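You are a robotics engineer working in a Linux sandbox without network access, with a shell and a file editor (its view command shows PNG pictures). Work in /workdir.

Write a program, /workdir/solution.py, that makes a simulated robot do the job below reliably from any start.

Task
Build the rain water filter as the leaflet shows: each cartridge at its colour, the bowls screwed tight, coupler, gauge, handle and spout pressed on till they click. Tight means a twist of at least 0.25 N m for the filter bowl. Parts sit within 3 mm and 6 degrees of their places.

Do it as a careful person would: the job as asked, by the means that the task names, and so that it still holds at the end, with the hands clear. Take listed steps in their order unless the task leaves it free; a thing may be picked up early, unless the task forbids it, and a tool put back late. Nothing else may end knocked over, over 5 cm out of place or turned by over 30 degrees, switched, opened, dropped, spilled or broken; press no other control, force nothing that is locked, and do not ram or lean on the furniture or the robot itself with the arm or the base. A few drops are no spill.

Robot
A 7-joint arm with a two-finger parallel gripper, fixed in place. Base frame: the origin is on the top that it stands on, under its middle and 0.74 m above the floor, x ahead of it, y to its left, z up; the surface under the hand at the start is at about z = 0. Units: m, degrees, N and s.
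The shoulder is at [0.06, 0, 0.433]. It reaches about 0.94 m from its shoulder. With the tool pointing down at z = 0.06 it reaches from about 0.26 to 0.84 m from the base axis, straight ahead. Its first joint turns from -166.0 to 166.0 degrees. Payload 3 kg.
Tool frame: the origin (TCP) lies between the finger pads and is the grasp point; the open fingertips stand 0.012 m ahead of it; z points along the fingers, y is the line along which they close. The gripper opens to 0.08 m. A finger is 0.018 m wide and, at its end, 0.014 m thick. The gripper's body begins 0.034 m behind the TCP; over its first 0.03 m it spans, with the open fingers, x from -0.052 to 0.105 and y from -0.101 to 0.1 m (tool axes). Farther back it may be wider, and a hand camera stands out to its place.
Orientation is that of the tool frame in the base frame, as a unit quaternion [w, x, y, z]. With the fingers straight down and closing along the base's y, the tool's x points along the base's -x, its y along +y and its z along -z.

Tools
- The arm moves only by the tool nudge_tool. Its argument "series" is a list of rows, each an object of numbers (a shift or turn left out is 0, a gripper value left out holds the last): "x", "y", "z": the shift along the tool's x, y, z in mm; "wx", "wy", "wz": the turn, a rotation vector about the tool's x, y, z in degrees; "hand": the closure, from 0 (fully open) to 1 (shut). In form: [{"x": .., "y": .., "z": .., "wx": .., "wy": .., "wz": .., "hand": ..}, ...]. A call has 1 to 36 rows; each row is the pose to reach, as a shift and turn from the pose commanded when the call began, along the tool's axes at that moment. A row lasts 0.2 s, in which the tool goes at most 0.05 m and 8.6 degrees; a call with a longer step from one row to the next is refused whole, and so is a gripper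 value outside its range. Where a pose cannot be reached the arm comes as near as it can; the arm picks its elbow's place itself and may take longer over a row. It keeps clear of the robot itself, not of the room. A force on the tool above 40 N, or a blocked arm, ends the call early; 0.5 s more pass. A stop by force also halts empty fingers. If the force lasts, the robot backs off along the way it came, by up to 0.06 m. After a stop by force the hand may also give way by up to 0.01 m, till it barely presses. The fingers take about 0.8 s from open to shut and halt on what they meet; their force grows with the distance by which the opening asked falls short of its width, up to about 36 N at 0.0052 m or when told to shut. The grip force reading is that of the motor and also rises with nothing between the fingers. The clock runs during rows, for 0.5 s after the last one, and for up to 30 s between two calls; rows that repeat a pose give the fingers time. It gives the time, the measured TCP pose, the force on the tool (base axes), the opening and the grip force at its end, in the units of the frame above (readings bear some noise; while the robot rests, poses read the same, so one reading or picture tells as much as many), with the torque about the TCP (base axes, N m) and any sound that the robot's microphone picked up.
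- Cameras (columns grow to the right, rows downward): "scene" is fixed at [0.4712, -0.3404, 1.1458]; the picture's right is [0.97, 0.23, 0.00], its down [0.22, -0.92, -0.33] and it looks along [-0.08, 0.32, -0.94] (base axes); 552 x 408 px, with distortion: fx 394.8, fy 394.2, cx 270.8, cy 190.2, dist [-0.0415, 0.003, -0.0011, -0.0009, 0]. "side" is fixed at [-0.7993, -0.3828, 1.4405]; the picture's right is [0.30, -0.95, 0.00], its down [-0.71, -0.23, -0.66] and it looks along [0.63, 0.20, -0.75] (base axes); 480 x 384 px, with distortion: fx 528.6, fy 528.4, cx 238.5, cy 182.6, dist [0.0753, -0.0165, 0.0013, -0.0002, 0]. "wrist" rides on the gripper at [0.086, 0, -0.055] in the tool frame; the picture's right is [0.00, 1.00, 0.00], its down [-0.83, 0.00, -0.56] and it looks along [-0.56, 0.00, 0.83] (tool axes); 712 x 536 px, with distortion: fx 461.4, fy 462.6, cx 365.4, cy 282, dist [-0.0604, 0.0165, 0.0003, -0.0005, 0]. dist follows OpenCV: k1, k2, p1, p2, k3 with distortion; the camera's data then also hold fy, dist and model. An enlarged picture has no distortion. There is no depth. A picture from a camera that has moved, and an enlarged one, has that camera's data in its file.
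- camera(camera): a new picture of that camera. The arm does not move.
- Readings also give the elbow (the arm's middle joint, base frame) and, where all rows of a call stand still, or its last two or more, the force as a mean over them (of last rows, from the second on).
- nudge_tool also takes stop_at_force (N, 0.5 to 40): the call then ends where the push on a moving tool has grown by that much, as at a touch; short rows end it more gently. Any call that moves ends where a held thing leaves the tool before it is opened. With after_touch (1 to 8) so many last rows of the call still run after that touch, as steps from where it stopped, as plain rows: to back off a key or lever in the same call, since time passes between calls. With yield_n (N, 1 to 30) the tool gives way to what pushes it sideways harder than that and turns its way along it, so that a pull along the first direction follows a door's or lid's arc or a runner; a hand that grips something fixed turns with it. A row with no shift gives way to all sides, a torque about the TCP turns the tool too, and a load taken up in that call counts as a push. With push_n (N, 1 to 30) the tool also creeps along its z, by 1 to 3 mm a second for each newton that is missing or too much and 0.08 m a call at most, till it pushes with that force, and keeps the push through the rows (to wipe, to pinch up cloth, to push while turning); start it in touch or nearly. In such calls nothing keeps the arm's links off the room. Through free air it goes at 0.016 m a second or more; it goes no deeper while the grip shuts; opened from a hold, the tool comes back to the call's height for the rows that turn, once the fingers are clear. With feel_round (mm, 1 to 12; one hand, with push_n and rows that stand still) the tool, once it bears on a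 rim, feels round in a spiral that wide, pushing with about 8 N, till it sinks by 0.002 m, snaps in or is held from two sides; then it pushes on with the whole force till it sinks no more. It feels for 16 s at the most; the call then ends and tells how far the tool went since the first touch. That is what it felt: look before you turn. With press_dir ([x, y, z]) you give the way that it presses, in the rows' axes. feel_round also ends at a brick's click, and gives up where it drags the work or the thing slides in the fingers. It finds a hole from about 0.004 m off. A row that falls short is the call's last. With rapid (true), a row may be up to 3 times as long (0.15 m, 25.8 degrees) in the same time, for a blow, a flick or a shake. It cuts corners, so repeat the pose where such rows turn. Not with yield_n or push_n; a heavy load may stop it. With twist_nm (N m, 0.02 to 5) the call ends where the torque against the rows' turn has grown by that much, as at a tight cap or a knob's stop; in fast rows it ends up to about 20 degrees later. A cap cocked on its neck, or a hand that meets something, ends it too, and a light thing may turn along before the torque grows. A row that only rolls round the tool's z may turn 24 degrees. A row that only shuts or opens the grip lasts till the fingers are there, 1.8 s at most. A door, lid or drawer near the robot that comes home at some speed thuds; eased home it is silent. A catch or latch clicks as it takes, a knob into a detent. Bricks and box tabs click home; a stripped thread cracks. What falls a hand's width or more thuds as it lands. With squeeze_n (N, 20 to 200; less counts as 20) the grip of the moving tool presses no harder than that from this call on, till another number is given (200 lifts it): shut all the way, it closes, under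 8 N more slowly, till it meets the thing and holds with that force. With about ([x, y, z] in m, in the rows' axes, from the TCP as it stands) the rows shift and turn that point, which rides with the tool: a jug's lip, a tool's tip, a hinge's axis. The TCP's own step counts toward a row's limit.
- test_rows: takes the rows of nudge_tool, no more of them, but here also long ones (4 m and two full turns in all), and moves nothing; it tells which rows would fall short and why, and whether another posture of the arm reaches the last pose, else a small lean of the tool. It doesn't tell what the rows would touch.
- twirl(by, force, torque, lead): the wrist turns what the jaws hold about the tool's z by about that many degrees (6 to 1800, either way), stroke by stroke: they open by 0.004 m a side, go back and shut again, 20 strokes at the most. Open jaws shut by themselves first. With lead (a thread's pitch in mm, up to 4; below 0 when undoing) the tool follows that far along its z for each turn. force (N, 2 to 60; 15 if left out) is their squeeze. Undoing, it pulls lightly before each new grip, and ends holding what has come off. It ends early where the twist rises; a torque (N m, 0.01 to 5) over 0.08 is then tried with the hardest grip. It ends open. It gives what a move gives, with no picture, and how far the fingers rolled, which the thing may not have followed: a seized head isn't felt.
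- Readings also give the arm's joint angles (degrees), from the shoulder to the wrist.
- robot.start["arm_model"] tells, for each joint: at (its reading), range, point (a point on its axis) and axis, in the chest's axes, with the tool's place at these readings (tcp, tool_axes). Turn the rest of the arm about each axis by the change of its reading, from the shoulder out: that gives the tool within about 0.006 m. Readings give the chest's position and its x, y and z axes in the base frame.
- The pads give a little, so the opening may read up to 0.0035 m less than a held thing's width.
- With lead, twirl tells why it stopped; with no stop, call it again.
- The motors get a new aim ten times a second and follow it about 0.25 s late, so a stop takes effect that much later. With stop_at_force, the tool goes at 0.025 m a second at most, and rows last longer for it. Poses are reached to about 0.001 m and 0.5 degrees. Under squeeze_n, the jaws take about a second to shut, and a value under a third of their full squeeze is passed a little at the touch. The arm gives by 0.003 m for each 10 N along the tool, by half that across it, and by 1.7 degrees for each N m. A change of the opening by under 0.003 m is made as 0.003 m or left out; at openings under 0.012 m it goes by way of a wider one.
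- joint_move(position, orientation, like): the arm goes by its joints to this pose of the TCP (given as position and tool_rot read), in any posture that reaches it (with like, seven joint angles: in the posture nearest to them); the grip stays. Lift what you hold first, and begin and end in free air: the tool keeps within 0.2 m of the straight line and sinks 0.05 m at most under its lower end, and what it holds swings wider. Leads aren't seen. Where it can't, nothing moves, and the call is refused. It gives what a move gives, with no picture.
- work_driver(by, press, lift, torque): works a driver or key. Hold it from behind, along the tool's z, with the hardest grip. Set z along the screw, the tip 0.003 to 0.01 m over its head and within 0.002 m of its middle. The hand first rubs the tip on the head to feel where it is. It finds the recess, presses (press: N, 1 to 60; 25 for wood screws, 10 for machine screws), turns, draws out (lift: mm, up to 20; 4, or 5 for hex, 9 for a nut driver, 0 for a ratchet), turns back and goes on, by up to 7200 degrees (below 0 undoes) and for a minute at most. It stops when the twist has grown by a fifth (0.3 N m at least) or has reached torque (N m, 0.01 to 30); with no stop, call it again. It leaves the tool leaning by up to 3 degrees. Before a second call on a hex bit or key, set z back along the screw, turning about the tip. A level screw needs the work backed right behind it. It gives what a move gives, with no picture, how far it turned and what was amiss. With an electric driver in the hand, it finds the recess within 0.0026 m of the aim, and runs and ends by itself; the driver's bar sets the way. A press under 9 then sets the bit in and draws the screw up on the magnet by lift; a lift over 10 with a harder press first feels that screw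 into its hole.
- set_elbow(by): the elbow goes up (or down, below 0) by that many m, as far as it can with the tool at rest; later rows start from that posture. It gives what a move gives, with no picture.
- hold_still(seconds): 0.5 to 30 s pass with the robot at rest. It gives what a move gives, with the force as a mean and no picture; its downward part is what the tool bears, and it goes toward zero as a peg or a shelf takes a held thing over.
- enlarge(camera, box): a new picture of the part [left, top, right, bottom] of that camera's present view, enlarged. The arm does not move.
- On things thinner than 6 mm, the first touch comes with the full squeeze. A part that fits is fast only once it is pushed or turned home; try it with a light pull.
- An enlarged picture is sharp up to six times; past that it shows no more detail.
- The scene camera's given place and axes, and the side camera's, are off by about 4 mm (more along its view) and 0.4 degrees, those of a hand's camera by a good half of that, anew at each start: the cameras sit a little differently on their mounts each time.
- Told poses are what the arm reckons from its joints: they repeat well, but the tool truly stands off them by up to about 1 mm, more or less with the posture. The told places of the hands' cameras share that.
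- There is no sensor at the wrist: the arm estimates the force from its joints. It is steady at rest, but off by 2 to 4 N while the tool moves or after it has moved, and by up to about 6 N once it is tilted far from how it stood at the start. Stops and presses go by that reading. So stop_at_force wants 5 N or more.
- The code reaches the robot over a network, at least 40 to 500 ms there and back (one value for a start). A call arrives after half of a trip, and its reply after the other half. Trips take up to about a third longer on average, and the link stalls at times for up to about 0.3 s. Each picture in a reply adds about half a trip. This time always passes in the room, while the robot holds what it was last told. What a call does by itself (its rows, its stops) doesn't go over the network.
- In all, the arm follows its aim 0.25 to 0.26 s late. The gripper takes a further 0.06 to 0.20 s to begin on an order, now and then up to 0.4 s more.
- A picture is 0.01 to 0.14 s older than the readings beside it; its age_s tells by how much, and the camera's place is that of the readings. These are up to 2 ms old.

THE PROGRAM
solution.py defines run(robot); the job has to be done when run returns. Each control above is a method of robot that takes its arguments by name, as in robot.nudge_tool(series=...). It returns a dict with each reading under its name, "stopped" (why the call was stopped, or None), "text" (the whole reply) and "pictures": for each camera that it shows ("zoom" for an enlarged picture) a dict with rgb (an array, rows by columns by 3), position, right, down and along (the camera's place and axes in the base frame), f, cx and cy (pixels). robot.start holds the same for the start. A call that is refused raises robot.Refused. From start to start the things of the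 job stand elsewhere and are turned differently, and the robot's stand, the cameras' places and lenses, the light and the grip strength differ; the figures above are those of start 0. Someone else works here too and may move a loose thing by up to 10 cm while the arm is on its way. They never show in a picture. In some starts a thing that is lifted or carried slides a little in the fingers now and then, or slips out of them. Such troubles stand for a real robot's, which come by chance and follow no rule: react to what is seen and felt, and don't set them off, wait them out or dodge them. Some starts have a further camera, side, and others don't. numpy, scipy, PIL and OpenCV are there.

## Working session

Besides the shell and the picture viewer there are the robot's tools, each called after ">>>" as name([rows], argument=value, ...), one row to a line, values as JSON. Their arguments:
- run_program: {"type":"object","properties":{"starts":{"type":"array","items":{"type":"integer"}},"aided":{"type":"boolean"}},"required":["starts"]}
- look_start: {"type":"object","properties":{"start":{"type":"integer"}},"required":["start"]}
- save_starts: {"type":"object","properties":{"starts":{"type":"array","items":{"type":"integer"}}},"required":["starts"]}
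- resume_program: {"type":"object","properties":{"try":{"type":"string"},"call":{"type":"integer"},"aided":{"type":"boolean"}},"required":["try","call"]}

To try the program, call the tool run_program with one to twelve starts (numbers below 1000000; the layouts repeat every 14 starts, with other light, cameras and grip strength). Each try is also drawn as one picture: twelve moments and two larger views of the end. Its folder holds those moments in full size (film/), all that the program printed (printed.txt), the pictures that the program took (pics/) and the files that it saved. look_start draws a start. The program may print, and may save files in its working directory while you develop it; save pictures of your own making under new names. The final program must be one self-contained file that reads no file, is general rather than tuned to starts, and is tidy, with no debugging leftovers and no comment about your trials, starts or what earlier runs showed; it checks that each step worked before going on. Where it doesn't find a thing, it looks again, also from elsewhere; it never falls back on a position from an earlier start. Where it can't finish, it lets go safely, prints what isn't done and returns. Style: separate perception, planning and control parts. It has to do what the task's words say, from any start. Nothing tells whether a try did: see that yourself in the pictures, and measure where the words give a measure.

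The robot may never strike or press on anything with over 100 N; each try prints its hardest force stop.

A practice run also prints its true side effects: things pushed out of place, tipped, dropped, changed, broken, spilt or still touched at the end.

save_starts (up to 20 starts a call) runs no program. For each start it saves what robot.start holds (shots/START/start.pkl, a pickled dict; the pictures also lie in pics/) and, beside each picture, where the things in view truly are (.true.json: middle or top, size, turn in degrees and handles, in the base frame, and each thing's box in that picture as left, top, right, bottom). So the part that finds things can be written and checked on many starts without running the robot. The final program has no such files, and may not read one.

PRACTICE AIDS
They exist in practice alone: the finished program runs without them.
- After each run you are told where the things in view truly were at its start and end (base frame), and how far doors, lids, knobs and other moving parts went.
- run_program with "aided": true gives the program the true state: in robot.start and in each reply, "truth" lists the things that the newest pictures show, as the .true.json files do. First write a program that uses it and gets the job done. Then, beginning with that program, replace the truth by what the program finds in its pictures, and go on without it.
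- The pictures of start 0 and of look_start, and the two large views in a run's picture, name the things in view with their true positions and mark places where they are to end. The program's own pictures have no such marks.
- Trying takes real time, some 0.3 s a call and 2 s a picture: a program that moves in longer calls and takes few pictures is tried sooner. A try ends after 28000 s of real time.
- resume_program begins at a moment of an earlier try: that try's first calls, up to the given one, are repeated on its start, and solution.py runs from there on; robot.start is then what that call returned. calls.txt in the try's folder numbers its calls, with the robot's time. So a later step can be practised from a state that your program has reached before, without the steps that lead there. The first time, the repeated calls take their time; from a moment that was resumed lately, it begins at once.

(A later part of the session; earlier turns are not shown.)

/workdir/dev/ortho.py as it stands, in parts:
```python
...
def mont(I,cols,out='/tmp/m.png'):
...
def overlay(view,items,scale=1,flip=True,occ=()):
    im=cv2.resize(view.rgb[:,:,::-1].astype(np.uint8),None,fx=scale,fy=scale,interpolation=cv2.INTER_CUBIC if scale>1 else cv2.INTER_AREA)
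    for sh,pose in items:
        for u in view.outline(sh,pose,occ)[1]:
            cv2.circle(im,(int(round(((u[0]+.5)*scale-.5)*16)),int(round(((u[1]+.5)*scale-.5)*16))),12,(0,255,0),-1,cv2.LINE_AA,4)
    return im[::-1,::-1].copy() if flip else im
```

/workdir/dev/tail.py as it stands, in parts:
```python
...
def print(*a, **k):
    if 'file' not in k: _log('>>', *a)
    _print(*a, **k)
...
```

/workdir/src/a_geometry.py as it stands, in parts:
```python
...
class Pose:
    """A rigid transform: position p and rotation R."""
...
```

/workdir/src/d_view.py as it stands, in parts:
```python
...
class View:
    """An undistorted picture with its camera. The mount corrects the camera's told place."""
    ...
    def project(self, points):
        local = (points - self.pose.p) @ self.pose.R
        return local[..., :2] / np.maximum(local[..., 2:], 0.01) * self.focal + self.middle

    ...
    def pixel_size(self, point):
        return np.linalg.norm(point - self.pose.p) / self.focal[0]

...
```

```bash
cd /workdir && cat src/h_plan.py
```

```text
# ======================================================================================
# Planning: free space, grasps, postures and routes
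# ======================================================================================

class Space:
    """The tops of all things as height maps, grown sideways by a few margins."""

    CELL, CORNER, CELLS = 0.002, np.array([-0.6, -1.2]), (1200, 1000)
    MARGINS = np.array([0.002, 0.004, 0.008, 0.014, 0.024, 0.036])

    def __init__(self, scene, but=()):
        heights = np.zeros(self.CELLS, np.float32)
        if scene.table is not None:  # far beyond the table's edge, anything may stand
            heights[:] = 2.0
            cv2.fillConvexPoly(heights, np.int32(self.cells(scene.table)[::-1]).T, 0.0)
            cv2.circle(heights, self.cells(np.zeros(3))[::-1], int(0.64 / self.CELL), 0.0, -1)
        cv2.circle(heights, self.cells(POLE)[::-1], int(0.05 / self.CELL), 2.0, -1)
        for thing in scene.things:
            if thing not in but:
                points = thing.pose(thing.kind.shape.points(0.0014))
                np.maximum.at(heights, self.cells(points), points[:, 2].astype(np.float32))
        self.maps = []
        for growth in np.diff(self.MARGINS, prepend=0):
            size = 2 * round(growth / self.CELL) + 1
            heights = cv2.dilate(heights, cv2.getStructuringElement(cv2.MORPH_ELLIPSE, (size, size)))
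            self.maps.append(heights)

    def cells(self, points):
        return tuple(np.clip((points[..., axis] - float(self.CORNER[axis])) / self.CELL + 0.5, 0,
                             self.CELLS[1 - axis] - 1).astype(np.int32) for axis in (1, 0))

    def sunk(self, points, level):
        """How deep the deepest of some points (..., n, 3) lies in the things, grown by a margin."""
        return (self.maps[level][self.cells(points)] - points[..., 2]).max(-1)

    def room(self, points, above=1.0):
        """The greatest margin that sets of points (m, n, 3) keep sideways, and a share of it above things."""
        rows, columns = self.cells(points)
        cells, heights = rows * self.CELLS[1] + columns, points[..., 2]
        room, free = np.zeros(len(points)), np.arange(len(points))
        for tops, margin in zip(self.maps, self.MARGINS):
            free = free[(heights[free] - tops.take(cells[free])).min(1) > above * margin]
            room[free] = margin
        return room


def placed(points, R, p):
    """Points (n, 3) at each of many poses: (m, n, 3)."""
    return np.float32(points) @ np.float32(R).transpose(0, 2, 1) + np.float32(p)[:, None]


def stacked(poses):
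    return np.array([pose.R for pose in poses]), np.array([pose.p for pose in poses])


def narrowness(room, least, weight):
    """A cost that grows as the room shrinks, and is infinite below the least."""
    return np.where(room < least, np.inf, weight / np.maximum(room, least) - weight / Space.MARGINS[-1])


class Grasp:
    """A way to hold or touch a part: the tool's pose in the part's frame, and the width between the fingers.

    The slack is how far the fingertips may reach below the tops of things that they are meant to touch.
    """

    def __init__(self, pose, width, cost=0.0, opening=None, slack=0.0, carries=True):
        self.pose, self.width, self.cost, self.slack, self.carries = pose, width, cost, slack, carries
        self.opening = min(round(0.008 + 1.1 * width, 3), JAW_RANGE) if opening is None else opening
        self.pitch = angle_between(pose.axis, -Z)

    def moved_to(self, pose):
        return Grasp(pose, self.width, self.cost, self.opening, self.slack)

    def in_line_with(self, other, kind):
        """This grasp, in the frame of that twin of the part in which it is most like another."""
        return self.moved_to(kind.nearest(self.pose.inverse(), other.pose.inverse()).inverse())


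def tips_at(point, pitch):
    """The tool's pose, pitched from straight down, that has the lowest edge of its fingertips at a point."""
    R = turn(Y, 180 + pitch)
    return Pose(point - R @ (-0.009 * np.sign(pitch), 0, FINGER_TIP), R)


# A seal is taken by its wall, so that it stays round, and pressed down by two fingers astride the boss.
SEAL_GRASPS = [Grasp(tips_at(np.array([0.003 * np.sign(pitch), side * 0.027, 0]), pitch), 0.0046, abs(pitch) / 15, slack=0.022)
               for side in (-1, 1) for pitch in (0, -15, 15)]
SEAL_PRESSES = [Grasp(tips_at(0.0045 * Z, pitch), 0.052, opening=0.052, slack=0.022, carries=False)
                for pitch in range(-45, 46, 15)]
BOWL_TURNS = [Grasp(Pose(0.113 * Z, turn(Y, 180 + pitch)), 0.0586, abs(pitch) / 20, opening=0.068, carries=False)
              for pitch in range(-45, 46, 15)]
RAKE_DEPTH = 0.012  # how far a small part reaches into the bore of the cartridge that draws it


def pinches(kind, start, end, width, R):
    """(cost, pose) for the tool axes R, with a grip's line between the pads and the hand clear of the part."""
    line = np.linspace(start, end, 15) / 1000
    length, found = np.linalg.norm(line[-1] - line[0]), []
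    for back in (0.0, 0.003, 0.006, 0.010):
        x, _, z = np.moveaxis((line - line[:, None]) @ R + back * Z, -1, 0)
        pinched = length * ((np.abs(x) < 0.008) & (z > -0.005) & (z < FINGER_TIP)).mean(1)
        costs = 1 - pinched / min(length, 0.016) + 20 * np.linalg.norm(line - line.mean(0), axis=1) + 25 * back
        for index in np.argsort(costs + 9 * (pinched < min(0.006, 0.6 * length)))[:8]:
            pose = Pose(line[index], R).ahead(-back)
            if pinched[index] >= min(0.006, 0.6 * length) and all(
                    kind.shape.distance(pose(shape.points(spacing))).min() > clearance for shape, spacing, clearance
                    in ((fingers(round(width + 1.5)), 0.003, 0.0003), (HAND, 0.008, 0.003))):
                found.append((costs[index], pose))
                break
    return found


@functools.cache
def grasps(kind):
    """The grasps of a part: its grips at every pitch at which the hand stays clear of it."""
    if kind is SEAL:
        return SEAL_GRASPS
    found = []
    for (start, end, width, closings, grip_cost), pitch in itertools.product(GRIPS[kind], range(-165, 181, 15)):
        for closing in closings[:1 if kind.round else None]:
            for cost, pose in pinches(kind, start, end, width, turn(Z, closing) @ turn(Y, 180 + pitch)):
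                found += [Grasp(Pose(R=turn(Z, other - closing)) @ pose, width / 1000, grip_cost + cost)
                          for other in (closings if kind.round else [closing])]
    return found


class Station:
    """A tool pose among the things, with ways down to it from a posture in free air.

    The empty hand comes by way of the pose aside, a hand that holds the part by way of the pose above.
    The work is what the tool does there: further poses that it goes through.
    """

    def __init__(self, grasp, pose, back=0.0, rise=0.0, work=()):
        self.grasp, self.pose, self.back, self.rise, self.work = grasp, pose, back, rise, list(work)
        self.tool = pose @ grasp.pose
        self.aside, self.above = self.tool.ahead(-back), self.tool.shifted(Z * rise)
        self.top = self.aside.shifted(Z * rise)
        self.posture, self.cost = None, np.inf

    def at(self, pose, grasp=None):
        """The same station for the part at another pose."""
        station = Station(grasp or self.grasp, pose, self.back, self.rise)
        station.posture = self.posture
        return station


class Transfer:
    """One pick and one place of a part with the same grasp."""

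    def __init__(self, pick, place):
        self.pick, self.place = pick, place
        self.cost = pick.grasp.cost + pick.cost + place.cost


class Options:
    """The tool poses of some grasps (rows) at some poses of a part (columns), with their costs as far as known.

    The moves are those that the tool is to make from there, as transforms of the base frame.
    """

    def __init__(self, planner, some_grasps, poses, wanted=True, moves=()):
        self.planner, self.grasps, self.poses, self.moves = planner, some_grasps, poses, moves
        (grasp_R, grasp_p), (part_R, part_p) = stacked([grasp.pose for grasp in some_grasps]), stacked(poses)
        self.R, self.p = part_R @ grasp_R[:, None], np.einsum("pij,gj->gpi", part_R, grasp_p) + part_p
        openings = np.array([grasp.opening for grasp in some_grasps])
        self.hand_costs = np.zeros(self.p.shape[:2]) + np.where(wanted, 0.0, np.inf).reshape(-1, 1)
        for move, opening in itertools.product([Pose(), *moves], np.unique(openings)):
            some = (openings == opening)[:, None] & (self.hand_costs < np.inf)
            costs = planner.hand_costs(move.R @ self.R[some], move(self.p[some]), opening, some_grasps[0].slack)
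            self.hand_costs[some] = np.maximum(self.hand_costs[some], costs)
        self.costs, self.stations = self.hand_costs.copy(), {}

    def best(self, row):
        """The cheapest station of a grasp if that is settled; else one more of them is worked out."""
        cell = row, self.costs[row].argmin()
        if cell in self.stations:
            return self.stations[cell]
        station = self.stations[cell] = self.planner.station(self.grasps[row], self.poses[cell[1]], self.moves)
        alike = ((self.R * self.R[cell]).sum((2, 3)) > 2.9) & (np.linalg.norm(self.p - self.p[cell], axis=-1) < 0.03)
        self.costs[alike] = np.maximum(self.costs, self.hand_costs + 0.9 * min(station.cost, 4.0))[alike]
        station.cost += self.hand_costs[cell]
        for known, other in self.stations.items():
            self.costs[known] = other.cost
        return None


def cheapest(options, limit=14.0):
    """The stations, one from each set of options, that share a grasp and cost the least; or None."""
    own = np.array([grasp.cost for grasp in options[0].grasps])
    for _ in range(150):
        totals = own + sum(some.costs.min(1) for some in options)
        if totals.min() > limit:
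            break
        stations = list(itertools.takewhile(bool, (some.best(totals.argmin()) for some in options)))
        if len(stations) == len(options):
            return stations
    return None


class Planner:
    """Chooses grasps, postures and routes in the scene as it is now. The part in question is no obstacle."""

    def __init__(self, arm, scene, part=None, shunned=(), ignored=None):
        self.arm, self.scene, self.part, self.space = arm, scene, part, Space(scene, (part, ignored))
        self.shunned = shunned  # postures that have failed
        self.random = scene.random
        self.free_air = 0.15 if scene.of(SPOUT) else 0.2  # no thing in an unknown place is this high
        ball = unit(np.array([v for v in itertools.product((-1, -0.4, 0, 0.4, 1), repeat=3) if max(map(abs, v)) == 1]))
        self.ball = ball[ball[:, 2] < 0.1][::2]

    def arm_room(self, q, tool_points):
        """The room that the links keep from the things, and the wrist and points on the tool from the robot itself."""
        origins, rotations = self.arm.frames(q)
        middles = np.stack([origins[:, link] + rotations[:, link] @ np.array(middle) / 1000 for link, middle, _ in ARM_BALLS], 1)
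        radii = np.array([radius for _, _, radius in ARM_BALLS]) / 1000
        room = self.space.room((middles[:, :, None] + radii[:, None, None] * self.ball).reshape(len(q), -1, 3))
        points = np.float32(np.hstack([placed(tool_points, rotations[:, -1], origins[:, -1]), middles[:, WRIST_BALLS]]))
        radii = np.concatenate([np.zeros(len(tool_points)), radii[WRIST_BALLS]])
        shoulder, axle = origins[:, 0], 0.07 * rotations[:, 1, :, 2]
        for start, end, radius in ((shoulder - 0.33 * Z, shoulder - 0.25 * Z, 0.082), (shoulder - 0.25 * Z, shoulder, 0.06),
                                   (shoulder - axle, shoulder + axle, 0.058), (shoulder, origins[:, 2], 0.06)):
            arms, span = points - np.float32(start[:, None]), np.float32(end - start)[:, None]
            share = np.clip((arms * span).sum(-1, keepdims=True) / (span * span).sum(-1, keepdims=True), 0, 1)
            room = np.minimum(room, (np.linalg.norm(arms - share * span, axis=-1) - radii).min(1) - radius - SELF_MARGIN)
        return room

    def posture_costs(self, q):
        """Low for an upright elbow, a plain wrist, and joints well inside their ranges."""
        margin = self.arm.margin(q)
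        straight_wrist = np.maximum(1 - np.abs(q[:, 5]) / 20, 0) * np.abs(np.sin(np.radians(q[:, 4])))
        costs = ((np.abs(q[:, 2]) + np.abs(q[:, 4])) / 150 + np.maximum(12 - margin, 0) ** 2 / 60 + straight_wrist
                 + np.maximum(50 - q[:, 3], 0) ** 2 / 200 + np.maximum(-45 - q[:, 1], 0) / 20)
        for failed in self.shunned:
            costs += 2 * np.maximum(1 - np.abs(q - failed).max(1) / 40, 0)
        return np.where(margin > 2.5, costs, np.inf)

    def hand_costs(self, R, p, gap, slack=0.0):
        """What tilt and narrowness cost at tool poses; infinite where the hand does not fit."""
        costs = 1.2 * (1 + R[:, 2, 2]) + 0.006 * np.degrees(np.arccos(np.clip(-R[:, 2, 2], -1, 1))) + 3 * np.abs(R[:, 2, 1])
        wrist = np.linalg.norm(p - R[:, :, 2] * self.arm.FLANGE.p[2] - self.arm.shoulder, axis=1)
        costs[(R[:, 2, 2] > 0.1) | (np.abs(R[:, 2, 1]) > 0.55) | (wrist > 0.8)] = np.inf
        jaws = fingers(round(1000 * gap))
        for points, lift, above, least, weight in ((HAND.points(0.04), 0.0, 0.7, 0.004, 0.0),
                                                   (jaws.points(0.004), slack, 0.0, 0.002, 0.005),
                                                   (HAND.points(0.008), 0.0, 0.7, 0.004, 0.005)):
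            some = np.flatnonzero(costs < np.inf)
            for chunk in np.array_split(some, 1 + len(some) // 200):
                room = self.space.room(placed(points, R[chunk], p[chunk] + lift * Z), above)
                costs[chunk] += narrowness(room, least, weight)
        return costs

    def best_posture(self, way, extra=lambda q: 0.0):
        """The posture at the first of some tool poses from which the arm follows them best, and its cost."""
        first = self.arm.postures(way[0], 4.0)
        costs = self.posture_costs(first)
        first = q = first[costs < np.inf]
        costs, traced = costs[costs < np.inf], [q]
        for pose in [pose for start, end in zip(way, way[1:]) for pose in start.line_to(end, 0.04, 12)]:
            q, there = self.arm.follow(q, pose)
            costs = np.where(there & (np.abs(q - traced[-1]).max(1) < 30), np.maximum(costs, self.posture_costs(q)), np.inf)
            traced.append(q)
        costs = costs + extra(first)
        some = np.argsort(costs)[:min(24, np.isfinite(costs).sum())]
        if len(some) == 0:
            return None, np.inf
        room = self.arm_room(np.array(traced)[:, some].reshape(-1, 7), HAND.points(0.04))
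        costs = costs[some] + narrowness(room.reshape(-1, len(some)).min(0), 0.004, 0.008)
        return first[some[costs.argmin()]], costs.min()

    def station(self, grasp, pose, moves=()):
        """The station for a grasp of the part at a pose; its cost is infinite if there is no way to it."""
        shape, tool = self.part.kind.shape, pose @ grasp.pose
        hand = np.concatenate([fingers(round(1000 * grasp.opening)).points(0.003), HAND.points(0.008)])
        work = [move @ tool for move in moves]
        for back in (0.0, 0.04) if len(self.arm.postures(tool, 4.0)) else ():
            aside = tool.ahead(-back)(hand)
            sweep = np.concatenate([aside + Z * lift for lift in (0.004, 0.01, 0.02, 0.035, 0.05)])
            if not grasp.slack and (shape.distance(pose.inverse()(sweep)).min() < 0.0003 or self.space.sunk(aside, 0) > 0):
                continue
            part, lowest = pose(shape.points(0.008)), aside[:, 2].min()
            beneath = self.space.maps[2][self.space.cells(part)].max() if grasp.carries else 0.0
            least = max(0.05, 0.025 + part[:, 2].max() - lowest, 0.025 + beneath - part[:, 2].min())
            for rise, cost in ((max(least, self.free_air - lowest, 0.08), 0.0), (least, 0.4)):
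                station = Station(grasp, pose, back, min(rise, 0.17), work)
                way = [station.top, station.aside, tool] + (work or [station.above, station.top] * (back > 0))
                station.posture, station.cost = self.best_posture(way, lambda q: cost)
                if station.cost < np.inf:
                    return station
        return Station(grasp, pose)

    def reach(self, some_grasps, poses, moves=()):
        """The cheapest station of one of some grasps at one of some poses of the part, or None."""
        stations = cheapest([Options(self, some_grasps, poses, moves=moves)])
        return stations and stations[0]

    def transfer(self, start, goals, pitch=180.0, limit=14.0, moves=()):
        """The cheapest transfer of the part from a pose to one of some poses, or None."""
        some = [grasp for grasp in grasps(self.part.kind) if grasp.pitch <= pitch + 1]
        picks = Options(self, some, self.part.kind.alike(start))
        stations = cheapest([picks, Options(self, some, goals, picks.costs.min(1) < np.inf, moves)], limit)
        return stations and Transfer(*stations)

    def free_spots(self, count=3):
        """Places on the table, within easy reach, with the most room about them."""
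        taken = np.uint8(self.space.maps[0] < 0.001)
        outside = np.zeros_like(taken)
        cv2.fillConvexPoly(outside, np.int32(self.space.cells(self.scene.table)[::-1]).T, 1)
        room = cv2.distanceTransform(taken & outside, cv2.DIST_L2, 5)[::5, ::5] * Space.CELL
        spots = np.dstack([*np.indices(room.shape)[::-1] * 5 * Space.CELL + Space.CORNER[:, None, None], 0 * room])
        merit = np.minimum(room, 0.13) - 0.5 * np.abs(np.linalg.norm((spots - self.arm.shoulder)[..., :2], axis=-1) - 0.5)
        merit -= 0.05 * np.linalg.norm(spots - self.part.centre, axis=-1) + (room < self.part.kind.shape.size + 0.01)
        chosen = []
        while len(chosen) < count and merit.max() > -0.5:
            chosen.append(spots.reshape(-1, 3)[merit.argmax()])
            merit[np.linalg.norm(spots - chosen[-1], axis=-1) < 0.12] = -1.0
        return chosen

    def resting(self, rest, spot):
        """The poses in which the part has a certain rest at a spot on the table."""
        kind = self.part.kind
        poses = [Pose(spot, turn(Z, yaw)) @ rest.shifted(-rest.R @ kind.shape.centre * (1, 1, 0)) for yaw in range(0, 360, 20)]
        return [pose @ twin for pose in poses[::2] for twin in kind.twins[::6]] if kind.round and rest.axis[2] < 0.99 else poses

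    def next_transfer(self, seat):
        """The transfer to make now, and the cost of all: to the seat, or to a rest on the table that leads there."""
        kind, start = self.part.kind, self.part.pose
        best = self.transfer(start, kind.alike(seat), 90)
        limit = best.cost if best else 24.0
        for rest in sorted(kind.rests, key=lambda rest: -rest.axis[2]):
            for spot in self.free_spots() if limit > 4.5 and rest.axis[2] > start.axis[2] - 0.1 else ():
                first = self.transfer(start, self.resting(rest, spot), limit=limit - 2.5)
                if first:
                    then = self.transfer(first.place.pose, kind.alike(seat), 90)
                    cost = first.cost + 1.5 + (then.cost if then else 8.0)
                    if cost < limit and (then or rest.axis[2] > start.axis[2] + 0.1):
                        best, limit = first, cost
                    break
        return best, limit

    def to_table(self, rest, limit):
        """The cheapest transfer to a rest at a free spot, or None."""
        spots = self.free_spots(1)
        return self.transfer(self.part.pose, self.resting(rest, spots[0]), limit=limit) if spots else None

    def put_down(self, grasp):
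        """A station at which the held part rests on the table, as upright as it can; or None."""
        for rest, spot in itertools.product(sorted(self.part.kind.rests, key=lambda rest: -rest.axis[2]), self.free_spots()):
            station = self.reach([grasp], self.resting(rest, spot))
            if station:
                return station
        return None

    def screwing(self, pose):
        """A station from which the hand turns a bowl clockwise, by as long a stroke as there is room for."""
        best = None
        for stroke in (150, 105, 75, 45, 30):
            moves = [Pose().turned(turn(Z, -angle), pose.p) for angle in range(15, stroke + 1, 15)]
            station = self.reach(BOWL_TURNS, BOWL.alike(pose), moves)
            if station:
                station.cost += station.grasp.cost + 90 / stroke
                best = station if best is None or station.cost < best.cost else best
        return best

    def ways_out(self):
        """Ways on which the part, caged in a cartridge, can be drawn over the table; those to near, open places first."""
        cell, half = 2 * Space.CELL, 70
        points = self.part.centre * (1, 1, 0) + np.dstack([*np.mgrid[-half:half + 1, -half:half + 1] * cell,
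                                                           np.zeros((2 * half + 1,) * 2)])
        tops = self.space.maps[0][self.space.cells(points)]
        low, middle, high = (ndimage.distance_transform_edt(tops < height) * cell for height in (0.003, 0.009, 0.05))
        room = np.minimum(low - 0.008, middle - 0.018).ravel()
        weight = np.where(room < -0.002, 1e4, 1 + 0.02 / np.maximum(room, 0.001))
        index = np.arange(room.size).reshape(tops.shape)
        pairs = np.hstack([[index[1:-1, 1:-1].ravel(), np.roll(index, step, (0, 1))[1:-1, 1:-1].ravel()]
                           for step in ((0, 1), (1, 0), (1, 1), (1, -1))])
        points = points.reshape(-1, 3)
        lengths = np.linalg.norm(np.subtract(*points[pairs]), axis=1) * weight[pairs].mean(0)
        costs, before = dijkstra(coo_matrix((lengths, pairs), (room.size,) * 2), False, room.size // 2, True)
        costs += 8 * np.maximum(0.09 - high.ravel(), 0) + 8 * np.maximum(0.015 - room, 0)
        costs += 8 * np.maximum(0.22 - np.linalg.norm((points - self.arm.shoulder)[:, :2], axis=1), 0)
        while costs.min() < 4.0:
            way = [costs.argmin()]
            costs[np.linalg.norm(points - points[way[0]], axis=1) < 0.03] = np.inf
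            while before[way[-1]] >= 0:
                way.append(before[way[-1]])
            corners = cv2.approxPolyDP(np.float32(points[way[::-1], :2]), 0.003, False)[:, 0]
            yield [np.append(corner - corners[0], 0.0) for corner in corners[1:]]

    def raking(self, seat, rakes):
        """A cartridge, and a transfer of it that cages the part in its bore and draws it to where the hand fits."""
        kind, start = self.part.kind, self.part.pose
        highest = start(kind.shape.points(0.002))
        highest = highest[highest[:, 2] > highest[:, 2].max() - 0.002].mean(0)
        cage = Pose(highest - Z * RAKE_DEPTH)
        rakes = sorted(rakes, key=lambda thing: thing.fixed + np.linalg.norm(thing.centre - start.p))
        for way in itertools.islice(self.ways_out(), 6):
            if way and self.transfer(start.shifted(way[-1]), kind.alike(seat), 90, 6.0):
                moves = [Pose(shift) for a, b in zip([0 * Z] + way, way) for shift in steps(a, b, 0.03)[1:]]
                for rake in rakes:
                    planner = Planner(self.arm, self.scene, rake, self.shunned, self.part)
                    transfer = planner.transfer(rake.pose, CARTRIDGE.alike(cage), 90, moves=moves + [moves[-1].shifted(0.06 * Z)])
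                    if transfer:
                        return rake, transfer
        return None

    def viewpoint(self, point, distance, q, seen_from=()):
        """A posture in free air from which the camera sees a point at a distance, and not from near earlier eyes."""
        R = np.array([turn(Z, yaw) @ turn(Y, 180 + pitch) for yaw in range(0, 360, 15) for pitch in (-45, -30, -15, 0, 15)])
        eyes = point - R @ CAMERA.axis * distance
        p = eyes - R @ CAMERA.p
        sight = point + (eyes - point)[:, None] * np.linspace(0.02 / distance, 1, 40)[:, None]
        costs = 0.5 * self.hand_costs(R, p, JAW_RANGE) + 3.0 * (self.space.sunk(sight, 1) > 0)
        hand = placed(hand_points(), R, p)
        costs[(hand[..., 2].min(1) < self.free_air) | (self.space.room(hand) < 0.024)] = np.inf
        for earlier in seen_from:
            costs += 3 * np.maximum((R @ CAMERA.R[:, 0]) @ earlier.R[:, 0] - 0.2, 0)
        best = (None, 12.0)
        for index in np.argsort(costs)[:60]:
            if costs[index] < best[1]:
                posture, cost = self.best_posture([Pose(p[index], R[index])], lambda other: np.abs(other - q).max(1) / 200)
                best = min(best, (posture, cost + costs[index]), key=lambda pair: pair[1])
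        return best[0]

    def room_on_way(self, q, carried):
        """The room of the arm, the hand and what it carries (points in the tool's frame), and their lowest height."""
        origins, rotations = self.arm.frames(q)
        points = placed(carried, rotations[:, -1], origins[:, -1])
        return np.minimum(self.space.room(points), self.arm_room(q, carried[::7])), points[..., 2].min(1)

    def route(self, start, goal, carried, direct=True):
        """Postures that lead to a goal through free air, or None: two trees grow from its ends till they meet."""
        ends = np.array([start, goal])
        end_room, end_height = self.room_on_way(ends, carried)
        dearest = max(5.0, 1.3 * self.posture_costs(ends).max())

        def free(a, b):
            q = np.linspace(a, b, 2 + int(np.abs(b - a).max() / 3))[1:]
            away = np.abs(q[:, None] - ends).max(2)
            room, height = self.room_on_way(q, carried)
            return ((room >= np.minimum((0.6 * end_room + 0.0007 * np.maximum(away - 6, 0)).min(1), 0.024)).all()
                    and (height >= np.minimum((end_height - 0.01 + 0.002 * away).min(1), self.free_air)).all()
                    and self.posture_costs(q).max() <= dearest)

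        def grow(tree, target, strides):
            way = min(tree, key=lambda way: np.linalg.norm(way[-1] - target))
            for _ in range(strides):
                step = (target - way[-1]) / max(np.linalg.norm(target - way[-1]) / self.random.uniform(8, 50), 1.0)
                if not step.any() or not free(way[-1], way[-1] + step):
                    break
                way = way + [way[-1] + step]
                tree.append(way)
            return way

        if direct and free(start, goal):
            return [goal]
        trees = [[ends[0]]], [[ends[1]]]
        for attempt in range(600):
            target = ends[0] + (ends[1] - ends[0]) * np.clip(self.random.uniform(-0.5, 1.5), 0, 1)
            target[1:4] += (np.array([5, 0, 100]) - target[1:4]) * self.random.random()
            own = grow(trees[attempt % 2], target + self.random.normal(size=7) * (5 + attempt / 10), 3)
            other = grow(trees[1 - attempt % 2], own[-1], 20)
            if np.allclose(own[-1], other[-1]):
                way, stops = (own + other[-2::-1])[::-1 if attempt % 2 else 1], [0]
                while stops[-1] < len(way) - 1:
                    last = len(way) - 1 if direct or len(stops) > 1 else len(way) // 2
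                    stops.append(next((index for index in range(last, stops[-1] + 1, -1)
                                       if free(way[stops[-1]], way[index])), stops[-1] + 1))
                return [way[index] for index in stops[1:]]
        return None


@functools.cache
def hand_points():
    return np.concatenate([HAND.points(0.015), fingers(80).points(0.012), fingers(20).points(0.012)])
```

```bash
cd /workdir && cat dev/lib.py && ls runs/023_start10 runs/023_start10/pics | head -70 && cat runs/023_start10/log.txt | cut -c1-200 | sed -n 1,200p
```

```text
import pickle,glob,time,json,sys
for _f in sorted(glob.glob('/workdir/src/*.py'))+['/workdir/dev/ortho.py']: exec(compile(open(_f).read(),_f,'exec'))
np.set_printoptions(suppress=True,linewidth=200,precision=4)
def undistorted(p):
    if 'dist' not in p or not np.any(p['dist']): return p
    K=np.array([[p['f'],0,p['cx']],[0,p.get('fy',p['f']),p['cy']],[0,0,1]]); q=dict(p); q['rgb']=cv2.undistort(p['rgb'],K,np.array(p['dist'],float)); q.pop('dist'); return q
def truth_of(i):
    T={}
    for f in glob.glob(f'/workdir/shots/{i}/pics/*.true.json'):
        for t in json.load(open(f))['things']: T[(t['name'],tuple(t['centre']))]=t
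    return list(T.values())
PAL=np.array([(200,200,200),(255,220,150),(255,60,0),(0,200,0),(0,0,255),(0,220,255),(60,140,200),(30,40,70)],float)
def paint_pic(v): return (np.einsum('khw,kc->hwc',v.paints/255.,PAL)).astype(np.uint8)
def sweep_of(i):
    d=glob.glob(f'/workdir/runs/0[12][09]_start{14+i}/calls.pkl')[0]; C=pickle.load(open(d,'rb')); out=[]; last=None
    for n,kw,r in C:
        if n=='enlarge':
            if kw['camera']=='wrist': out.append((r['pictures']['zoom'],last))
        else: last=r
    return out
def sweep_views(i,**kw): return [View(p,hand=[(fingers(80),Pose.of_reading(r)),(HAND_BODY,Pose.of_reading(r))][:1],**kw) for p,r in sweep_of(i)]
HAND_BODY=None
KINDS={k.name:k for k in globals().copy().values() if isinstance(k,Kind)}
def furn(i):
    cast,tab,T=pickle.load(open('/tmp/furn.pkl','rb'))[i]
    return sweep_views(i,cast=cast),tab,[Thing(KINDS[n],Pose(p,R)) for n,p,R in T]
def furn2(i):
    cast,tab,T,m=pickle.load(open('/tmp/furn2.pkl','rb'))[i]
    return sweep_views(i,cast=cast,mount=Pose(*m)),tab,[Thing(KINDS[n],Pose(p,R)) for n,p,R in T]
def crops(V,p,half=.08,size=260,items=(),n=3):
    out=[]
    for v in sorted(V,key=lambda v:np.linalg.norm(v.project(p)-v.size/2)):
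        u=v.project(p)
        if not v.contains(u) or not v.visible(p[None])[0]: continue
        h=half/v.pixel_size(p); sc=size/2/h; im=overlay(v,items,sc,False)
        out.append(cv2.getRectSubPix(im,(size,size),tuple((u*sc).astype(float)))[::-1,::-1])
    return out[:n]
def scene_of(i):
    tab,T=pickle.load(open(f'/workdir/dev/scene{i}.pkl','rb')); S=Scene(); S.table=tab; S.things=[Thing(KINDS[n],Pose(p,R),n in('stand','manifold')) for n,p,R in T]; return S
TNAMES={'seal':'bowl seal','cartridge':'cartridge','plug':'plug','strainer':'strainer','bowl':'filter bowl','coupler':'coupler','gauge':'gauge','handle':'handle','spout':'spout'}
def true_scene(i):
    S=scene_of(i); TR=truth_of(i); old=S.things[5:]; S.things=S.things[:5]
    for k in PARTS:
        for t in [x for x in TR if x['name'].endswith(TNAMES[k.name])]:
            c=np.array(t['centre']); R=turn(Z,t['yaw'])
            if t['tilt']>5:
                o=min([x for x in old if x.kind is k],key=lambda x:np.linalg.norm(x.centre-c)); a=o.pose.axis*(1 if abs(angle_between(o.pose.axis,Z)-t['tilt'])<10 else -1)
                rest=min(k.rests,key=lambda r:abs(angle_between(r.axis,Z)-t['tilt'])); P=Pose(R=turn(Z,bearing(a)))@rest; P=P.shifted((c-P(k.shape.centre))*[1,1,0])
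            else: P=Pose([c[0],c[1],t['foot_top_z'][0]],R)
            if k is not SPOUT: S.things.append(Thing(k,P)); S.things[-1].name=t['name']
        if len(S.of(k))<PARTS[k] and k is not SPOUT: S.things+=[x for x in old if x.kind is k]
    for t in S.things[:5]: t.pose.p[2]=0
    g=S.of(GAUGE)[0].pose; H=Pose([*g.p[:2],0],g.R); S.of(HOLDER)[0].pose=H; S.things.append(Thing(SPOUT,H@Pose([.062,.062,.007])))
    return S
def seats_of(M):
    out=[(SEAL,M@Pose([x,0,.04])) for x in BOSS_X]+[(CARTRIDGE,M@Pose([x,0,.058])) for x in BOSS_X]+[(PLUG,M@Pose([x,0,.138])) for x in BOSS_X]+[(BOWL,M@Pose([x,0,.045])) for x in BOSS_X]
    return out+[(STRAINER,M@Pose([*INLET,.062])),(COUPLER,M@Pose([*INLET,.05])),(GAUGE,M@Pose([*GAUGE_PORT,.042],turn(Z,180))),(SPOUT,M@Pose([*SPOUT_PORT,.044],turn(Z,90))),(HANDLE,M@Pose([*TAP_STEM,.052]))]
runs/023_start10:
calls.pkl
calls.txt
film
film.png
log.txt
looks.pkl
pics
printed.txt
solution.py
state_0032.pkl
state_0075.pkl
state_0117.pkl
state_0158.pkl

runs/023_start10/pics:
000_scene.json
000_scene.png
000_side.json
000_side.png
000_wrist.json
000_wrist.png
006_zoom.json
006_zoom.png
010_zoom.json
010_zoom.png
012_zoom.json
012_zoom.png
015_zoom.json
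015_zoom.png
017_zoom.json
017_zoom.png
020_zoom.json
020_zoom.png
023_zoom.json
023_zoom.png
027_zoom.json
027_zoom.png
030_zoom.json
030_zoom.png
032_zoom.json
032_zoom.png
036_zoom.json
036_zoom.png
041_zoom.json
041_zoom.png
046_zoom.json
046_zoom.png
049_zoom.json
049_zoom.png
060_zoom.json
060_zoom.png
063_zoom.json
063_zoom.png
069_zoom.json
069_zoom.png
074_zoom.json
074_zoom.png
095_zoom.json
095_zoom.png
102_zoom.json
102_zoom.png
104_zoom.json
104_zoom.png
115_zoom.json
115_zoom.png
118_zoom.json
118_zoom.png
124_zoom.json
124_zoom.png
  32   49 calibrate [-0.3  0.6 -0. ] [-0.2  0.1 -0.1] manifold [ 0.4702 -0.2151 -0.    ] -0.04
  32   68 find_parts missing []
  32   68 ===== clearing
  32   69 ===== seal 3
  35   79 enter cost 0.1 tilt 0 w 5 pitch 0 p [ 408. -349.   28.] q [-44.  21.  -1. 138.   1.  21.  63.]
  36   80 find_again seal [ 382.9 -340.8   16. ] d [ 0.1 -0.1  0.1] tilt 0
  38   83 find_again seal [ 383.2 -341.1   16.1] d [ 0.4 -0.2  0.1] tilt 0
  41   89 shut gap 4.6 force 41.4
  46   97 enter cost 0.0 tilt 0 w 5 pitch 0 p [ 394. -196.   70.] q [-31.  11.   1. 157.  -0.  12.  15.]
  47   99 fit_held seal 0.71 d [-0.7  0.5  0.4] [-0.  -0.6 -0.1]
  47   99 correction manifold [0.32 0.09 0.  ] [ 0. -0.  0.]
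  49  103 fit_held seal 0.75 d [ 0.3 -0.2  0.2] [0.1 0.1 0. ]
  49  103 correction manifold [ 0.29 -0.02 -0.01] [ 0.02 -0.    0.01]
  51  109 nudge_tool STOP stopped in row 30: the force on the tool changed by as much as was ask None F [1.4, -2.3, 0.0] p [0.3945, -0.1962, 0.0708]
  54  113 correction manifold [ 0.21 -0.13  0.03] [-0.04  0.03 -0.01]
  54  113 height_at seal 13.0
  54  113 >> seal 3 home False height 0.01297651504333748
  57  115 enter cost 0.5 tilt 0 w 52 pitch 0 p [ 375. -215.   56.] q [-35.  10.   0. 158.  -0.  11.  71.]
  58  116 correction manifold [ 0.22 -0.23  0.07] [-0.04 -0.04  0.01]
  60  120 nudge_tool STOP stopped in row 13: the force on the tool changed by as much as was ask None F [2.2, -0.7, 0.5] p [0.3752, -0.215, 0.0703]
  66  127 nudge_tool STOP stopped in row 3: the force on the tool passed its limit at 44 N (the  None F [0.6, 0.1, 1.4] p [0.3763, -0.2156, 0.057]
  70  132 press limit 22.0 load [-4.   4.7 21.3] over floor 3.3
  75  139 correction manifold [ 0.16 -0.2  -0.01] [ 0.05 -0.07  0.02]
  75  139 height_at seal -1.3
  75  139 >> pressed, height -0.001349996243047033
  75  139 ===== seal 2
  80  143 enter cost 0.1 tilt 0 w 5 pitch 0 p [ 453. -343.   28.] q [-38.  24.  -3. 132.   3.  24.  23.]
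  81  144 find_again seal [ 478.  -332.1   16.2] d [ 0.6 -0.3  0.3] tilt 0
  83  147 find_again seal [ 478.3 -332.1   16.1] d [ 0.3  0.  -0.1] tilt 0
  86  152 shut gap 4.6 force 41.3
  91  163 enter cost 0.0 tilt 0 w 5 pitch 0 p [ 494. -202.   70.] q [ -25.   20.   -0.  141.    0.   20. -145.]
  92  164 fit_held seal 0.79 d [-0.  -0.1  0. ] [-0.  -0.5 -0. ]
  92  164 correction manifold [ 0.02 -0.08  0.14] [ 0.07 -0.05 -0.  ]
  94  169 fit_held seal 0.78 d [-0.3 -0.1  0.3] [ 0.  -0.1  0. ]
  94  169 correction manifold [ 0.03 -0.08  0.13] [ 0.11 -0.07 -0.01]
  99  179 correction manifold [-0.03  0.14  0.1 ] [ 0.06 -0.07 -0.01]
  99  179 height_at seal 12.9
  99  179 >> seal 2 home False height 0.01288218113570002
 103  183 enter cost 0.5 tilt 0 w 52 pitch 0 p [ 470. -215.   56.] q [-27.  18.  -1. 144.   1.  18.  47.]
 104  184 correction manifold [0.23 0.1  0.35] [-0.04  0.01  0.03]
 106  188 nudge_tool STOP stopped in row 13: the force on the tool changed by as much as was ask None F [3.2, -0.6, 2.9] p [0.4704, -0.2156, 0.0704]
 112  194 press limit 22.0 load [-4.   1.3 22. ] over floor 14.7
 117  201 correction manifold [0.24 0.06 0.37] [-0.02  0.    0.03]
 117  201 height_at seal 10.7
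 117  201 >> pressed, height 0.010669326549308078
 117  201 ===== seal 1
 120  203 enter cost 0.2 tilt 0 w 5 pitch 0 p [ 550. -339.   28.] q [-34.  32.  -0. 116.   0.  31.  19.]
 121  204 find_again seal [ 573.  -323.1   16.3] d [ 1.  -0.1  0.4] tilt 0
 123  207 find_again seal [ 573.1 -323.    16.1] d [ 0.1  0.1 -0.2] tilt 0
 126  211 shut gap 4.3 force 41.1
 130  218 enter cost 0.0 tilt 0 w 5 pitch 0 p [ 546. -234.   70.] q [-25.  26.  -0. 129.   0.  25.  19.]
 131  219 fit_held seal 0.77 d [-0.4 -0.   0. ] [-0.4  0.3  0. ]
 131  219 correction manifold [ 0.14 -0.06  0.38] [-0.03  0.12  0.01]
 133  223 fit_held seal 0.77 d [-0.2  0.5  0.5] [ 0.3 -0.   0. ]
 133  224 correction manifold [0.4  0.01 0.08] [ 0.04  0.02 -0.  ]
 135  229 nudge_tool STOP stopped in row 29: the force on the tool changed by as much as was ask None F [1.2, -0.9, 3.1] p [0.5457, -0.234, 0.0707]
 138  233 correction manifold [0.03 0.02 0.18] [-0.07  0.13  0.  ]
 138  233 height_at seal 12.7
 138  233 >> seal 1 home False height 0.012696436406116063
 141  236 enter cost 0.4 tilt 0 w 52 pitch 0 p [ 565. -215.   56.] q [ -23.   27.    0.  127.   -0.   26. -113.]
 142  237 correction manifold [-0.02  0.05  0.14] [0.07 0.05 0.04]
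 144  240 nudge_tool STOP stopped in row 14: the force on the tool changed by as much as was ask None F [2.3, 1.3, 0.3] p [0.5652, -0.2156, 0.0705]
 153  253 press limit 22.0 load [-4.4  2.4 23. ] over floor 3.3
 158  261 correction manifold [0.26 0.07 0.21] [0.02 0.06 0.04]
 158  261 height_at seal 2.2
 158  261 >> pressed, height 0.002174633974099581
 158  261 ===== cartridge 3
 158  261 end
```

```bash
cd /workdir && cat > dev/calls.py <<'E'
import pickle,sys,numpy as np
np.set_printoptions(suppress=True,linewidth=200,precision=1)
f=open(f'/workdir/runs/{sys.argv[1]}/calls.pkl','rb'); a,b=int(sys.argv[2]),int(sys.argv[3])
while True:
    try: n,name,kw,r=pickle.load(f)
    except EOFError: break
    if a<=n<=b and 'position' in r:
        k={x:y for x,y in kw.items() if x not in('series','position','orientation','like')}
        last=kw.get('series',[{}])[-1]
        print(n,name[:5],len(kw.get('series',[])),'t%.1f'%r.get('time_s',0),{x:round(y,1) for x,y in last.items() if abs(y)>.05},k,'p',np.array(r['position'])*1000,'F',np.array(r['ft_force']),'T',np.round(r['torque'],2).tolist(),'gap %.1f'%(r['finger_gap']*1000),(r['stopped'] or '')[:int(sys.argv[4]) if len(sys.argv)>4 else 30],r.get('heard') or '')
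E
python dev/calls.py 023_start10 58 72; python dev/calls.py 023_start10 104 114; python dev/calls.py 023_start10 143 155
```

```text
59 nudge 14 t152.8 {'x': -0.1, 'y': 0.5, 'z': 81.8, 'wz': -0.2} {'stop_at_force': 11.0} p [ 375.3 -215.4   80.1] F [ 0.3 -1.5  0.6] T [0.19, 0.02, 0.12] gap 51.6  
60 nudge 26 t156.3 {'x': 0.2, 'y': 0.1, 'z': 24.5, 'wz': -0.1} {'stop_at_force': 6.0} p [ 375.2 -215.    70.3] F [ 2.2 -0.7  0.5] T [0.04, 0.14, 0.09] gap 51.6 stopped in row 13: the force o 
61 nudge 3 t157.8 {'z': 2.0} {} p [ 375.4 -215.2   70.1] F [1. 0. 6.] T [0.06, 0.14, 0.08] gap 51.6  
62 nudge 3 t159.3 {'z': 3.0} {} p [ 375.7 -215.7   68.3] F [ 1.3 -0.7  7.9] T [0.15, 0.24, 0.05] gap 51.6  
63 nudge 3 t160.8 {'z': 3.0} {} p [ 376.2 -215.7   65.9] F [0.  0.5 9.1] T [-0.13, 0.38, 0.08] gap 51.8  
64 nudge 3 t162.3 {'z': 3.0} {} p [ 376.2 -215.6   62.7] F [-0.5 -1.  10.1] T [0.06, 0.21, 0.22] gap 52.1  
65 nudge 3 t163.8 {'z': 3.0} {} p [ 376.3 -215.6   59.5] F [ 2.2 -0.7  9. ] T [0.05, 0.17, 0.14] gap 52.1  
66 nudge 3 t165.3 {'z': 3.0} {} p [ 376.3 -215.6   57. ] F [0.6 0.1 1.4] T [0.06, 0.17, 0.1] gap 51.6 stopped in row 3: the force on 
67 nudge 3 t166.8 {'z': 2.0} {} p [ 376.3 -215.6   57. ] F [-0.5  1.1  7.5] T [0.07, 0.23, 0.1] gap 51.8  
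68 nudge 3 t168.4 {'z': 3.0} {} p [ 376.3 -215.6   56.9] F [-2.3  2.3 16. ] T [0.1, 0.29, 0.11] gap 51.8  
69 nudge 3 t169.9 {'x': 0.1, 'y': -0.1, 'z': 2.3} {} p [ 376.3 -215.6   56.9] F [-3.9  3.2 21.8] T [0.12, 0.28, 0.11] gap 51.8  
70 nudge 2 t171.2 {'x': 0.2, 'y': -0.3, 'z': 0.5} {} p [ 376.3 -215.6   56.9] F [-3.7  3.2 21.9] T [0.11, 0.3, 0.11] gap 51.8  
71 nudge 5 t173.1 {'x': 0.4, 'y': -0.6, 'z': -5.4} {} p [ 376.2 -215.6   57. ] F [ 1.8 -1.5  6.4] T [0.08, 0.25, 0.11] gap 51.6  
72 nudge 2 t174.4 {'y': 0.2, 'z': -1.5} {} p [ 376.3 -215.2   57. ] F [ 0.2 -2.2  4.6] T [0.07, 0.23, 0.1] gap 51.6  
105 nudge 14 t256.6 {'x': -0.3, 'y': -0.2, 'z': 81.5, 'wx': 0.2, 'wy': -0.2} {'stop_at_force': 11.0} p [ 469.8 -215.7   80.9] F [ 1.8 -1.3  0.7] T [0.14, 0.04, 0.03] gap 51.8  
106 nudge 27 t260.2 {'x': 0.6, 'y': 1.0, 'z': 25.0, 'wx': -0.3, 'wy': 0.2, 'wz': 0.2} {'stop_at_force': 6.0} p [ 470.4 -215.6   70.4] F [ 3.2 -0.6  2.9] T [0.24, 0.45, 0.21] gap 51.8 stopped in row 13: the force o 
107 nudge 3 t261.7 {'z': 2.0} {} p [ 470.6 -215.6   70.3] F [1.6 0.4 7.9] T [0.25, 0.45, 0.22] gap 51.8  
108 nudge 3 t263.2 {'z': 3.0} {} p [ 470.6 -215.6   70. ] F [-0.8  1.2 15.7] T [0.32, 0.54, 0.24] gap 51.8  
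109 nudge 3 t264.7 {'x': 0.1, 'z': 2.4} {} p [ 470.5 -215.7   69.2] F [-0.8 -0.7 18.4] T [0.3, 0.61, 0.21] gap 51.8  
110 nudge 3 t266.2 {'z': 1.6} {} p [ 470.5 -215.8   69. ] F [-1.6  1.8 20.4] T [0.33, 0.62, 0.17] gap 51.8  
111 nudge 2 t267.5 {'x': 0.1, 'y': -0.1, 'z': 1.0} {} p [ 470.5 -215.7   68.7] F [-1.9  0.  22.3] T [0.3, 0.66, 0.21] gap 51.8  
112 nudge 2 t268.9 {'x': 0.1, 'y': -0.1, 'z': 0.4} {} p [ 470.5 -215.7   68.5] F [-2.2  0.  22.7] T [0.31, 0.65, 0.2] gap 51.8  
113 nudge 5 t270.8 {'x': 0.3, 'y': -0.5, 'z': -5.6} {} p [ 470.5 -215.7   68.5] F [ 4.8 -2.1  9. ] T [0.27, 0.57, 0.17] gap 51.8  
114 nudge 3 t272.3 {'x': -0.2, 'y': 0.3, 'z': -2.1} {} p [ 470.  -215.3   68.6] F [ 4.3 -1.5  5. ] T [0.24, 0.5, 0.15] gap 51.8  
143 nudge 14 t340.4 {'y': -0.4, 'z': 81.0, 'wy': -0.1, 'wz': 0.1} {'stop_at_force': 11.0} p [ 565.6 -215.5   81.3] F [ 1.4 -1.   0.4] T [0.14, 0.15, 0.1] gap 52.4  
144 nudge 27 t344.1 {'x': -0.3, 'y': 0.4, 'z': 25.7, 'wx': -0.2, 'wy': -0.1} {'stop_at_force': 6.0} p [ 565.2 -215.6   70.5] F [2.3 1.3 0.3] T [-0.1, 0.26, 0.12] gap 52.4 stopped in row 14: the force o 
145 nudge 3 t345.6 {'z': 2.0} {} p [ 565.4 -215.4   70.4] F [ 1.1 -0.1  4.7] T [-0.09, 0.28, 0.14] gap 52.4  
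146 nudge 4 t347.3 {'z': 3.0} {} p [ 566.1 -215.5   69.2] F [ 1.7 -0.3  8.2] T [-0.08, 0.31, 0.0] gap 52.4  
147 nudge 3 t348.8 {'z': 3.0} {} p [ 566.4 -215.4   66.7] F [ 2.1  1.2 11.7] T [-0.09, 0.33, 0.03] gap 52.4  
148 nudge 3 t350.4 {'z': 3.0} {} p [ 566.5 -215.5   64.6] F [ 2.7  0.  11.8] T [-0.15, 0.39, 0.17] gap 52.4  
149 nudge 3 t351.9 {'z': 3.0} {} p [ 566.7 -215.4   61.9] F [ 0.6 -0.6 12.4] T [-0.09, 0.48, 0.17] gap 52.4  
150 nudge 3 t353.4 {'z': 3.0} {} p [ 566.6 -215.5   58.7] F [-0.4 -1.  12.4] T [-0.02, 0.43, 0.09] gap 52.4  
151 nudge 3 t354.9 {'z': 3.0} {} p [ 566.8 -215.5   56.9] F [-1.7  0.  15.1] T [-0.01, 0.25, 0.15] gap 52.7  
152 nudge 3 t356.4 {'z': 2.5} {} p [ 566.8 -215.5   56.9] F [-1.7  1.  20.9] T [0.0, 0.33, 0.12] gap 52.7  
153 nudge 2 t357.7 {'y': 0.1, 'z': 0.8} {} p [ 566.8 -215.5   56.9] F [-3.   1.4 23.4] T [0.02, 0.33, 0.11] gap 52.7  
154 nudge 5 t359.6 {'x': -0.3, 'y': 0.6, 'z': -5.9} {} p [ 566.6 -215.5   56.9] F [ 2.9 -1.   8.6] T [-0.03, 0.24, 0.13] gap 52.4  
155 nudge 3 t361.1 {'y': -0.2, 'z': -2.1} {} p [ 566.  -215.    57.1] F [ 3.8 -1.1  4.1] T [-0.05, 0.16, 0.12] gap 52.1  
```

```bash
cd /workdir && sed -n 1,60p dev/ortho.py | cut -c1-220; grep -n "def mont" -A8 dev/*.py | head -20; ls runs/023_start10/pics | tail -20; sed -n 95,120p runs/023_start10/calls.txt | cut -c1-120
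```

```text
def ortho(view,pose,ext,res,grid=10):
    """picture of the plane z=0 of pose; ext=(x0,x1,y0,y1) mm; x right, y up"""
    xs=np.arange(ext[0],ext[1],res); ys=np.arange(ext[3],ext[2],-res)
    gx,gy=np.meshgrid(xs,ys); P=pose(np.stack([gx,gy,0*gx],-1).reshape(-1,3)/1000)
    uv=view.project(P).reshape(gx.shape+(2,)).astype(np.float32)
    im=cv2.remap(view.rgb,uv[...,0],uv[...,1],cv2.INTER_LINEAR)[:,:,::-1].astype(np.uint8).copy()
    ov=im.copy()
    for x in range(int(np.ceil(ext[0]/grid))*grid,int(ext[1]),grid):
        u=int(round((x-ext[0])/res)); cv2.line(ov,(u,0),(u,len(ys)),(0,255,255),1); cv2.putText(im,str(x),(u+1,len(ys)-3),0,0.35,(0,255,255),1); cv2.putText(ov,str(x),(u+1,len(ys)-3),0,0.35,(0,255,255),1)
    for y in range(int(np.ceil(ext[2]/grid))*grid,int(ext[3]),grid):
        v=int(round((ext[3]-y)/res)); cv2.line(ov,(0,v),(len(xs),v),(0,255,255),1); cv2.putText(im,str(y),(1,v-2),0,0.35,(0,255,255),1); cv2.putText(ov,str(y),(1,v-2),0,0.35,(0,255,255),1)
    return cv2.addWeighted(im,0.7,ov,0.3,0)
def side(view,xy,ext,res,grid=5):
    p=np.array([xy[0],xy[1],0.]); n=view.pose.p-p; n[2]=0; n=unit(n)
    return ortho(view,Pose(p,np.column_stack([np.cross(Z,n),Z,n])),ext,res,grid)
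def mont(I,cols,out='/tmp/m.png'):
    rows=[I[i:i+cols] for i in range(0,len(I),cols)]
    H=[max(i.shape[0] for i in r) for r in rows]; W=max(sum(i.shape[1]+3 for i in r) for r in rows)
    M=np.zeros((sum(H)+3*len(H),W,3),np.uint8); y=0
    for r,h in zip(rows,H):
        x=0
        for i in r: M[y:y+i.shape[0],x:x+i.shape[1]]=i; x+=i.shape[1]+3
        y+=h+3
    cv2.imwrite(out,M)
def overlay(view,items,scale=1,flip=True,occ=()):
    im=cv2.resize(view.rgb[:,:,::-1].astype(np.uint8),None,fx=scale,fy=scale,interpolation=cv2.INTER_CUBIC if scale>1 else cv2.INTER_AREA)
    for sh,pose in items:
        for u in view.outline(sh,pose,occ)[1]:
            cv2.circle(im,(int(round(((u[0]+.5)*scale-.5)*16)),int(round(((u[1]+.5)*scale-.5)*16))),12,(0,255,0),-1,cv2.LINE_AA,4)
    return im[::-1,::-1].copy() if flip else im
dev/ortho.py:16:def mont(I,cols,out='/tmp/m.png'):
dev/ortho.py-17-    rows=[I[i:i+cols] for i in range(0,len(I),cols)]
dev/ortho.py-18-    H=[max(i.shape[0] for i in r) for r in rows]; W=max(sum(i.shape[1]+3 for i in r) for r in rows)
dev/ortho.py-19-    M=np.zeros((sum(H)+3*len(H),W,3),np.uint8); y=0
dev/ortho.py-20-    for r,h in zip(rows,H):
dev/ortho.py-21-        x=0
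dev/ortho.py-22-        for i in r: M[y:y+i.shape[0],x:x+i.shape[1]]=i; x+=i.shape[1]+3
dev/ortho.py-23-        y+=h+3
dev/ortho.py-24-    cv2.imwrite(out,M)
124_zoom.json
124_zoom.png
129_zoom.json
129_zoom.png
144_zoom.json
144_zoom.png
148_zoom.json
148_zoom.png
151_zoom.json
151_zoom.png
160_zoom.json
160_zoom.png
162_zoom.json
162_zoom.png
168_zoom.json
168_zoom.png
172_zoom.json
172_zoom.png
190_zoom.json
190_zoom.png
95 227.1 s nudge_tool
96 234.0 s nudge_tool
97 236.0 s nudge_tool
98 241.0 s nudge_tool
99 241.4 s enlarge
100 243.8 s nudge_tool
101 248.3 s joint_move
102 250.5 s joint_move
103 250.9 s test_rows
104 251.3 s enlarge
105 256.6 s nudge_tool
106 260.2 s nudge_tool
107 261.7 s nudge_tool
108 263.2 s nudge_tool
109 264.7 s nudge_tool
110 266.2 s nudge_tool
111 267.5 s nudge_tool
112 268.9 s nudge_tool
113 270.8 s nudge_tool
114 272.3 s nudge_tool
115 273.6 s nudge_tool
116 278.7 s nudge_tool
117 279.1 s enlarge
118 281.6 s nudge_tool
119 283.5 s joint_move
120 283.9 s test_rows
```

```bash
cd /workdir && cat >> dev/lib.py <<'E'
def stream(path):
    f=open(path,'rb')
    while True:
        try: yield pickle.load(f)
        except EOFError: return
def pic_of(run,n):
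    for m,name,kw,r in stream(f'/workdir/runs/{run}/calls.pkl'):
        if m==n:
            z=dict(r['pictures']['zoom']); z['rgb']=cv2.imdecode(np.frombuffer(z['rgb'],np.uint8),-1); return z
def crop_at(run,n,p,half=.05,size=400,items=()):
    v=View(pic_of(run,n),Pose(),(0.05,-0.005)); p=np.array(p,float); u=v.project(p); h=half/v.pixel_size(p); sc=size/2/h
    im=cv2.getRectSubPix(overlay(v,items,sc,False),(size,size),tuple((u*sc).astype(float)))[::-1,::-1].copy(); cv2.putText(im,str(n),(3,14),0,.5,(0,255,255),1); return im
E
cat > /tmp/v.py <<'E'
exec(open('/workdir/dev/lib.py').read())
r='023_start10'
mont([crop_at(r,n,p,.045) for n,p in ((54,(.375,-.215,.05)),(58,(.375,-.215,.05)),(75,(.375,-.215,.05)),(99,(.47,-.215,.05)),(104,(.47,-.215,.05)),(117,(.47,-.215,.05)))],3)
E
OMP_NUM_THREADS=1 python /tmp/v.py
```

```text
(no output)
```

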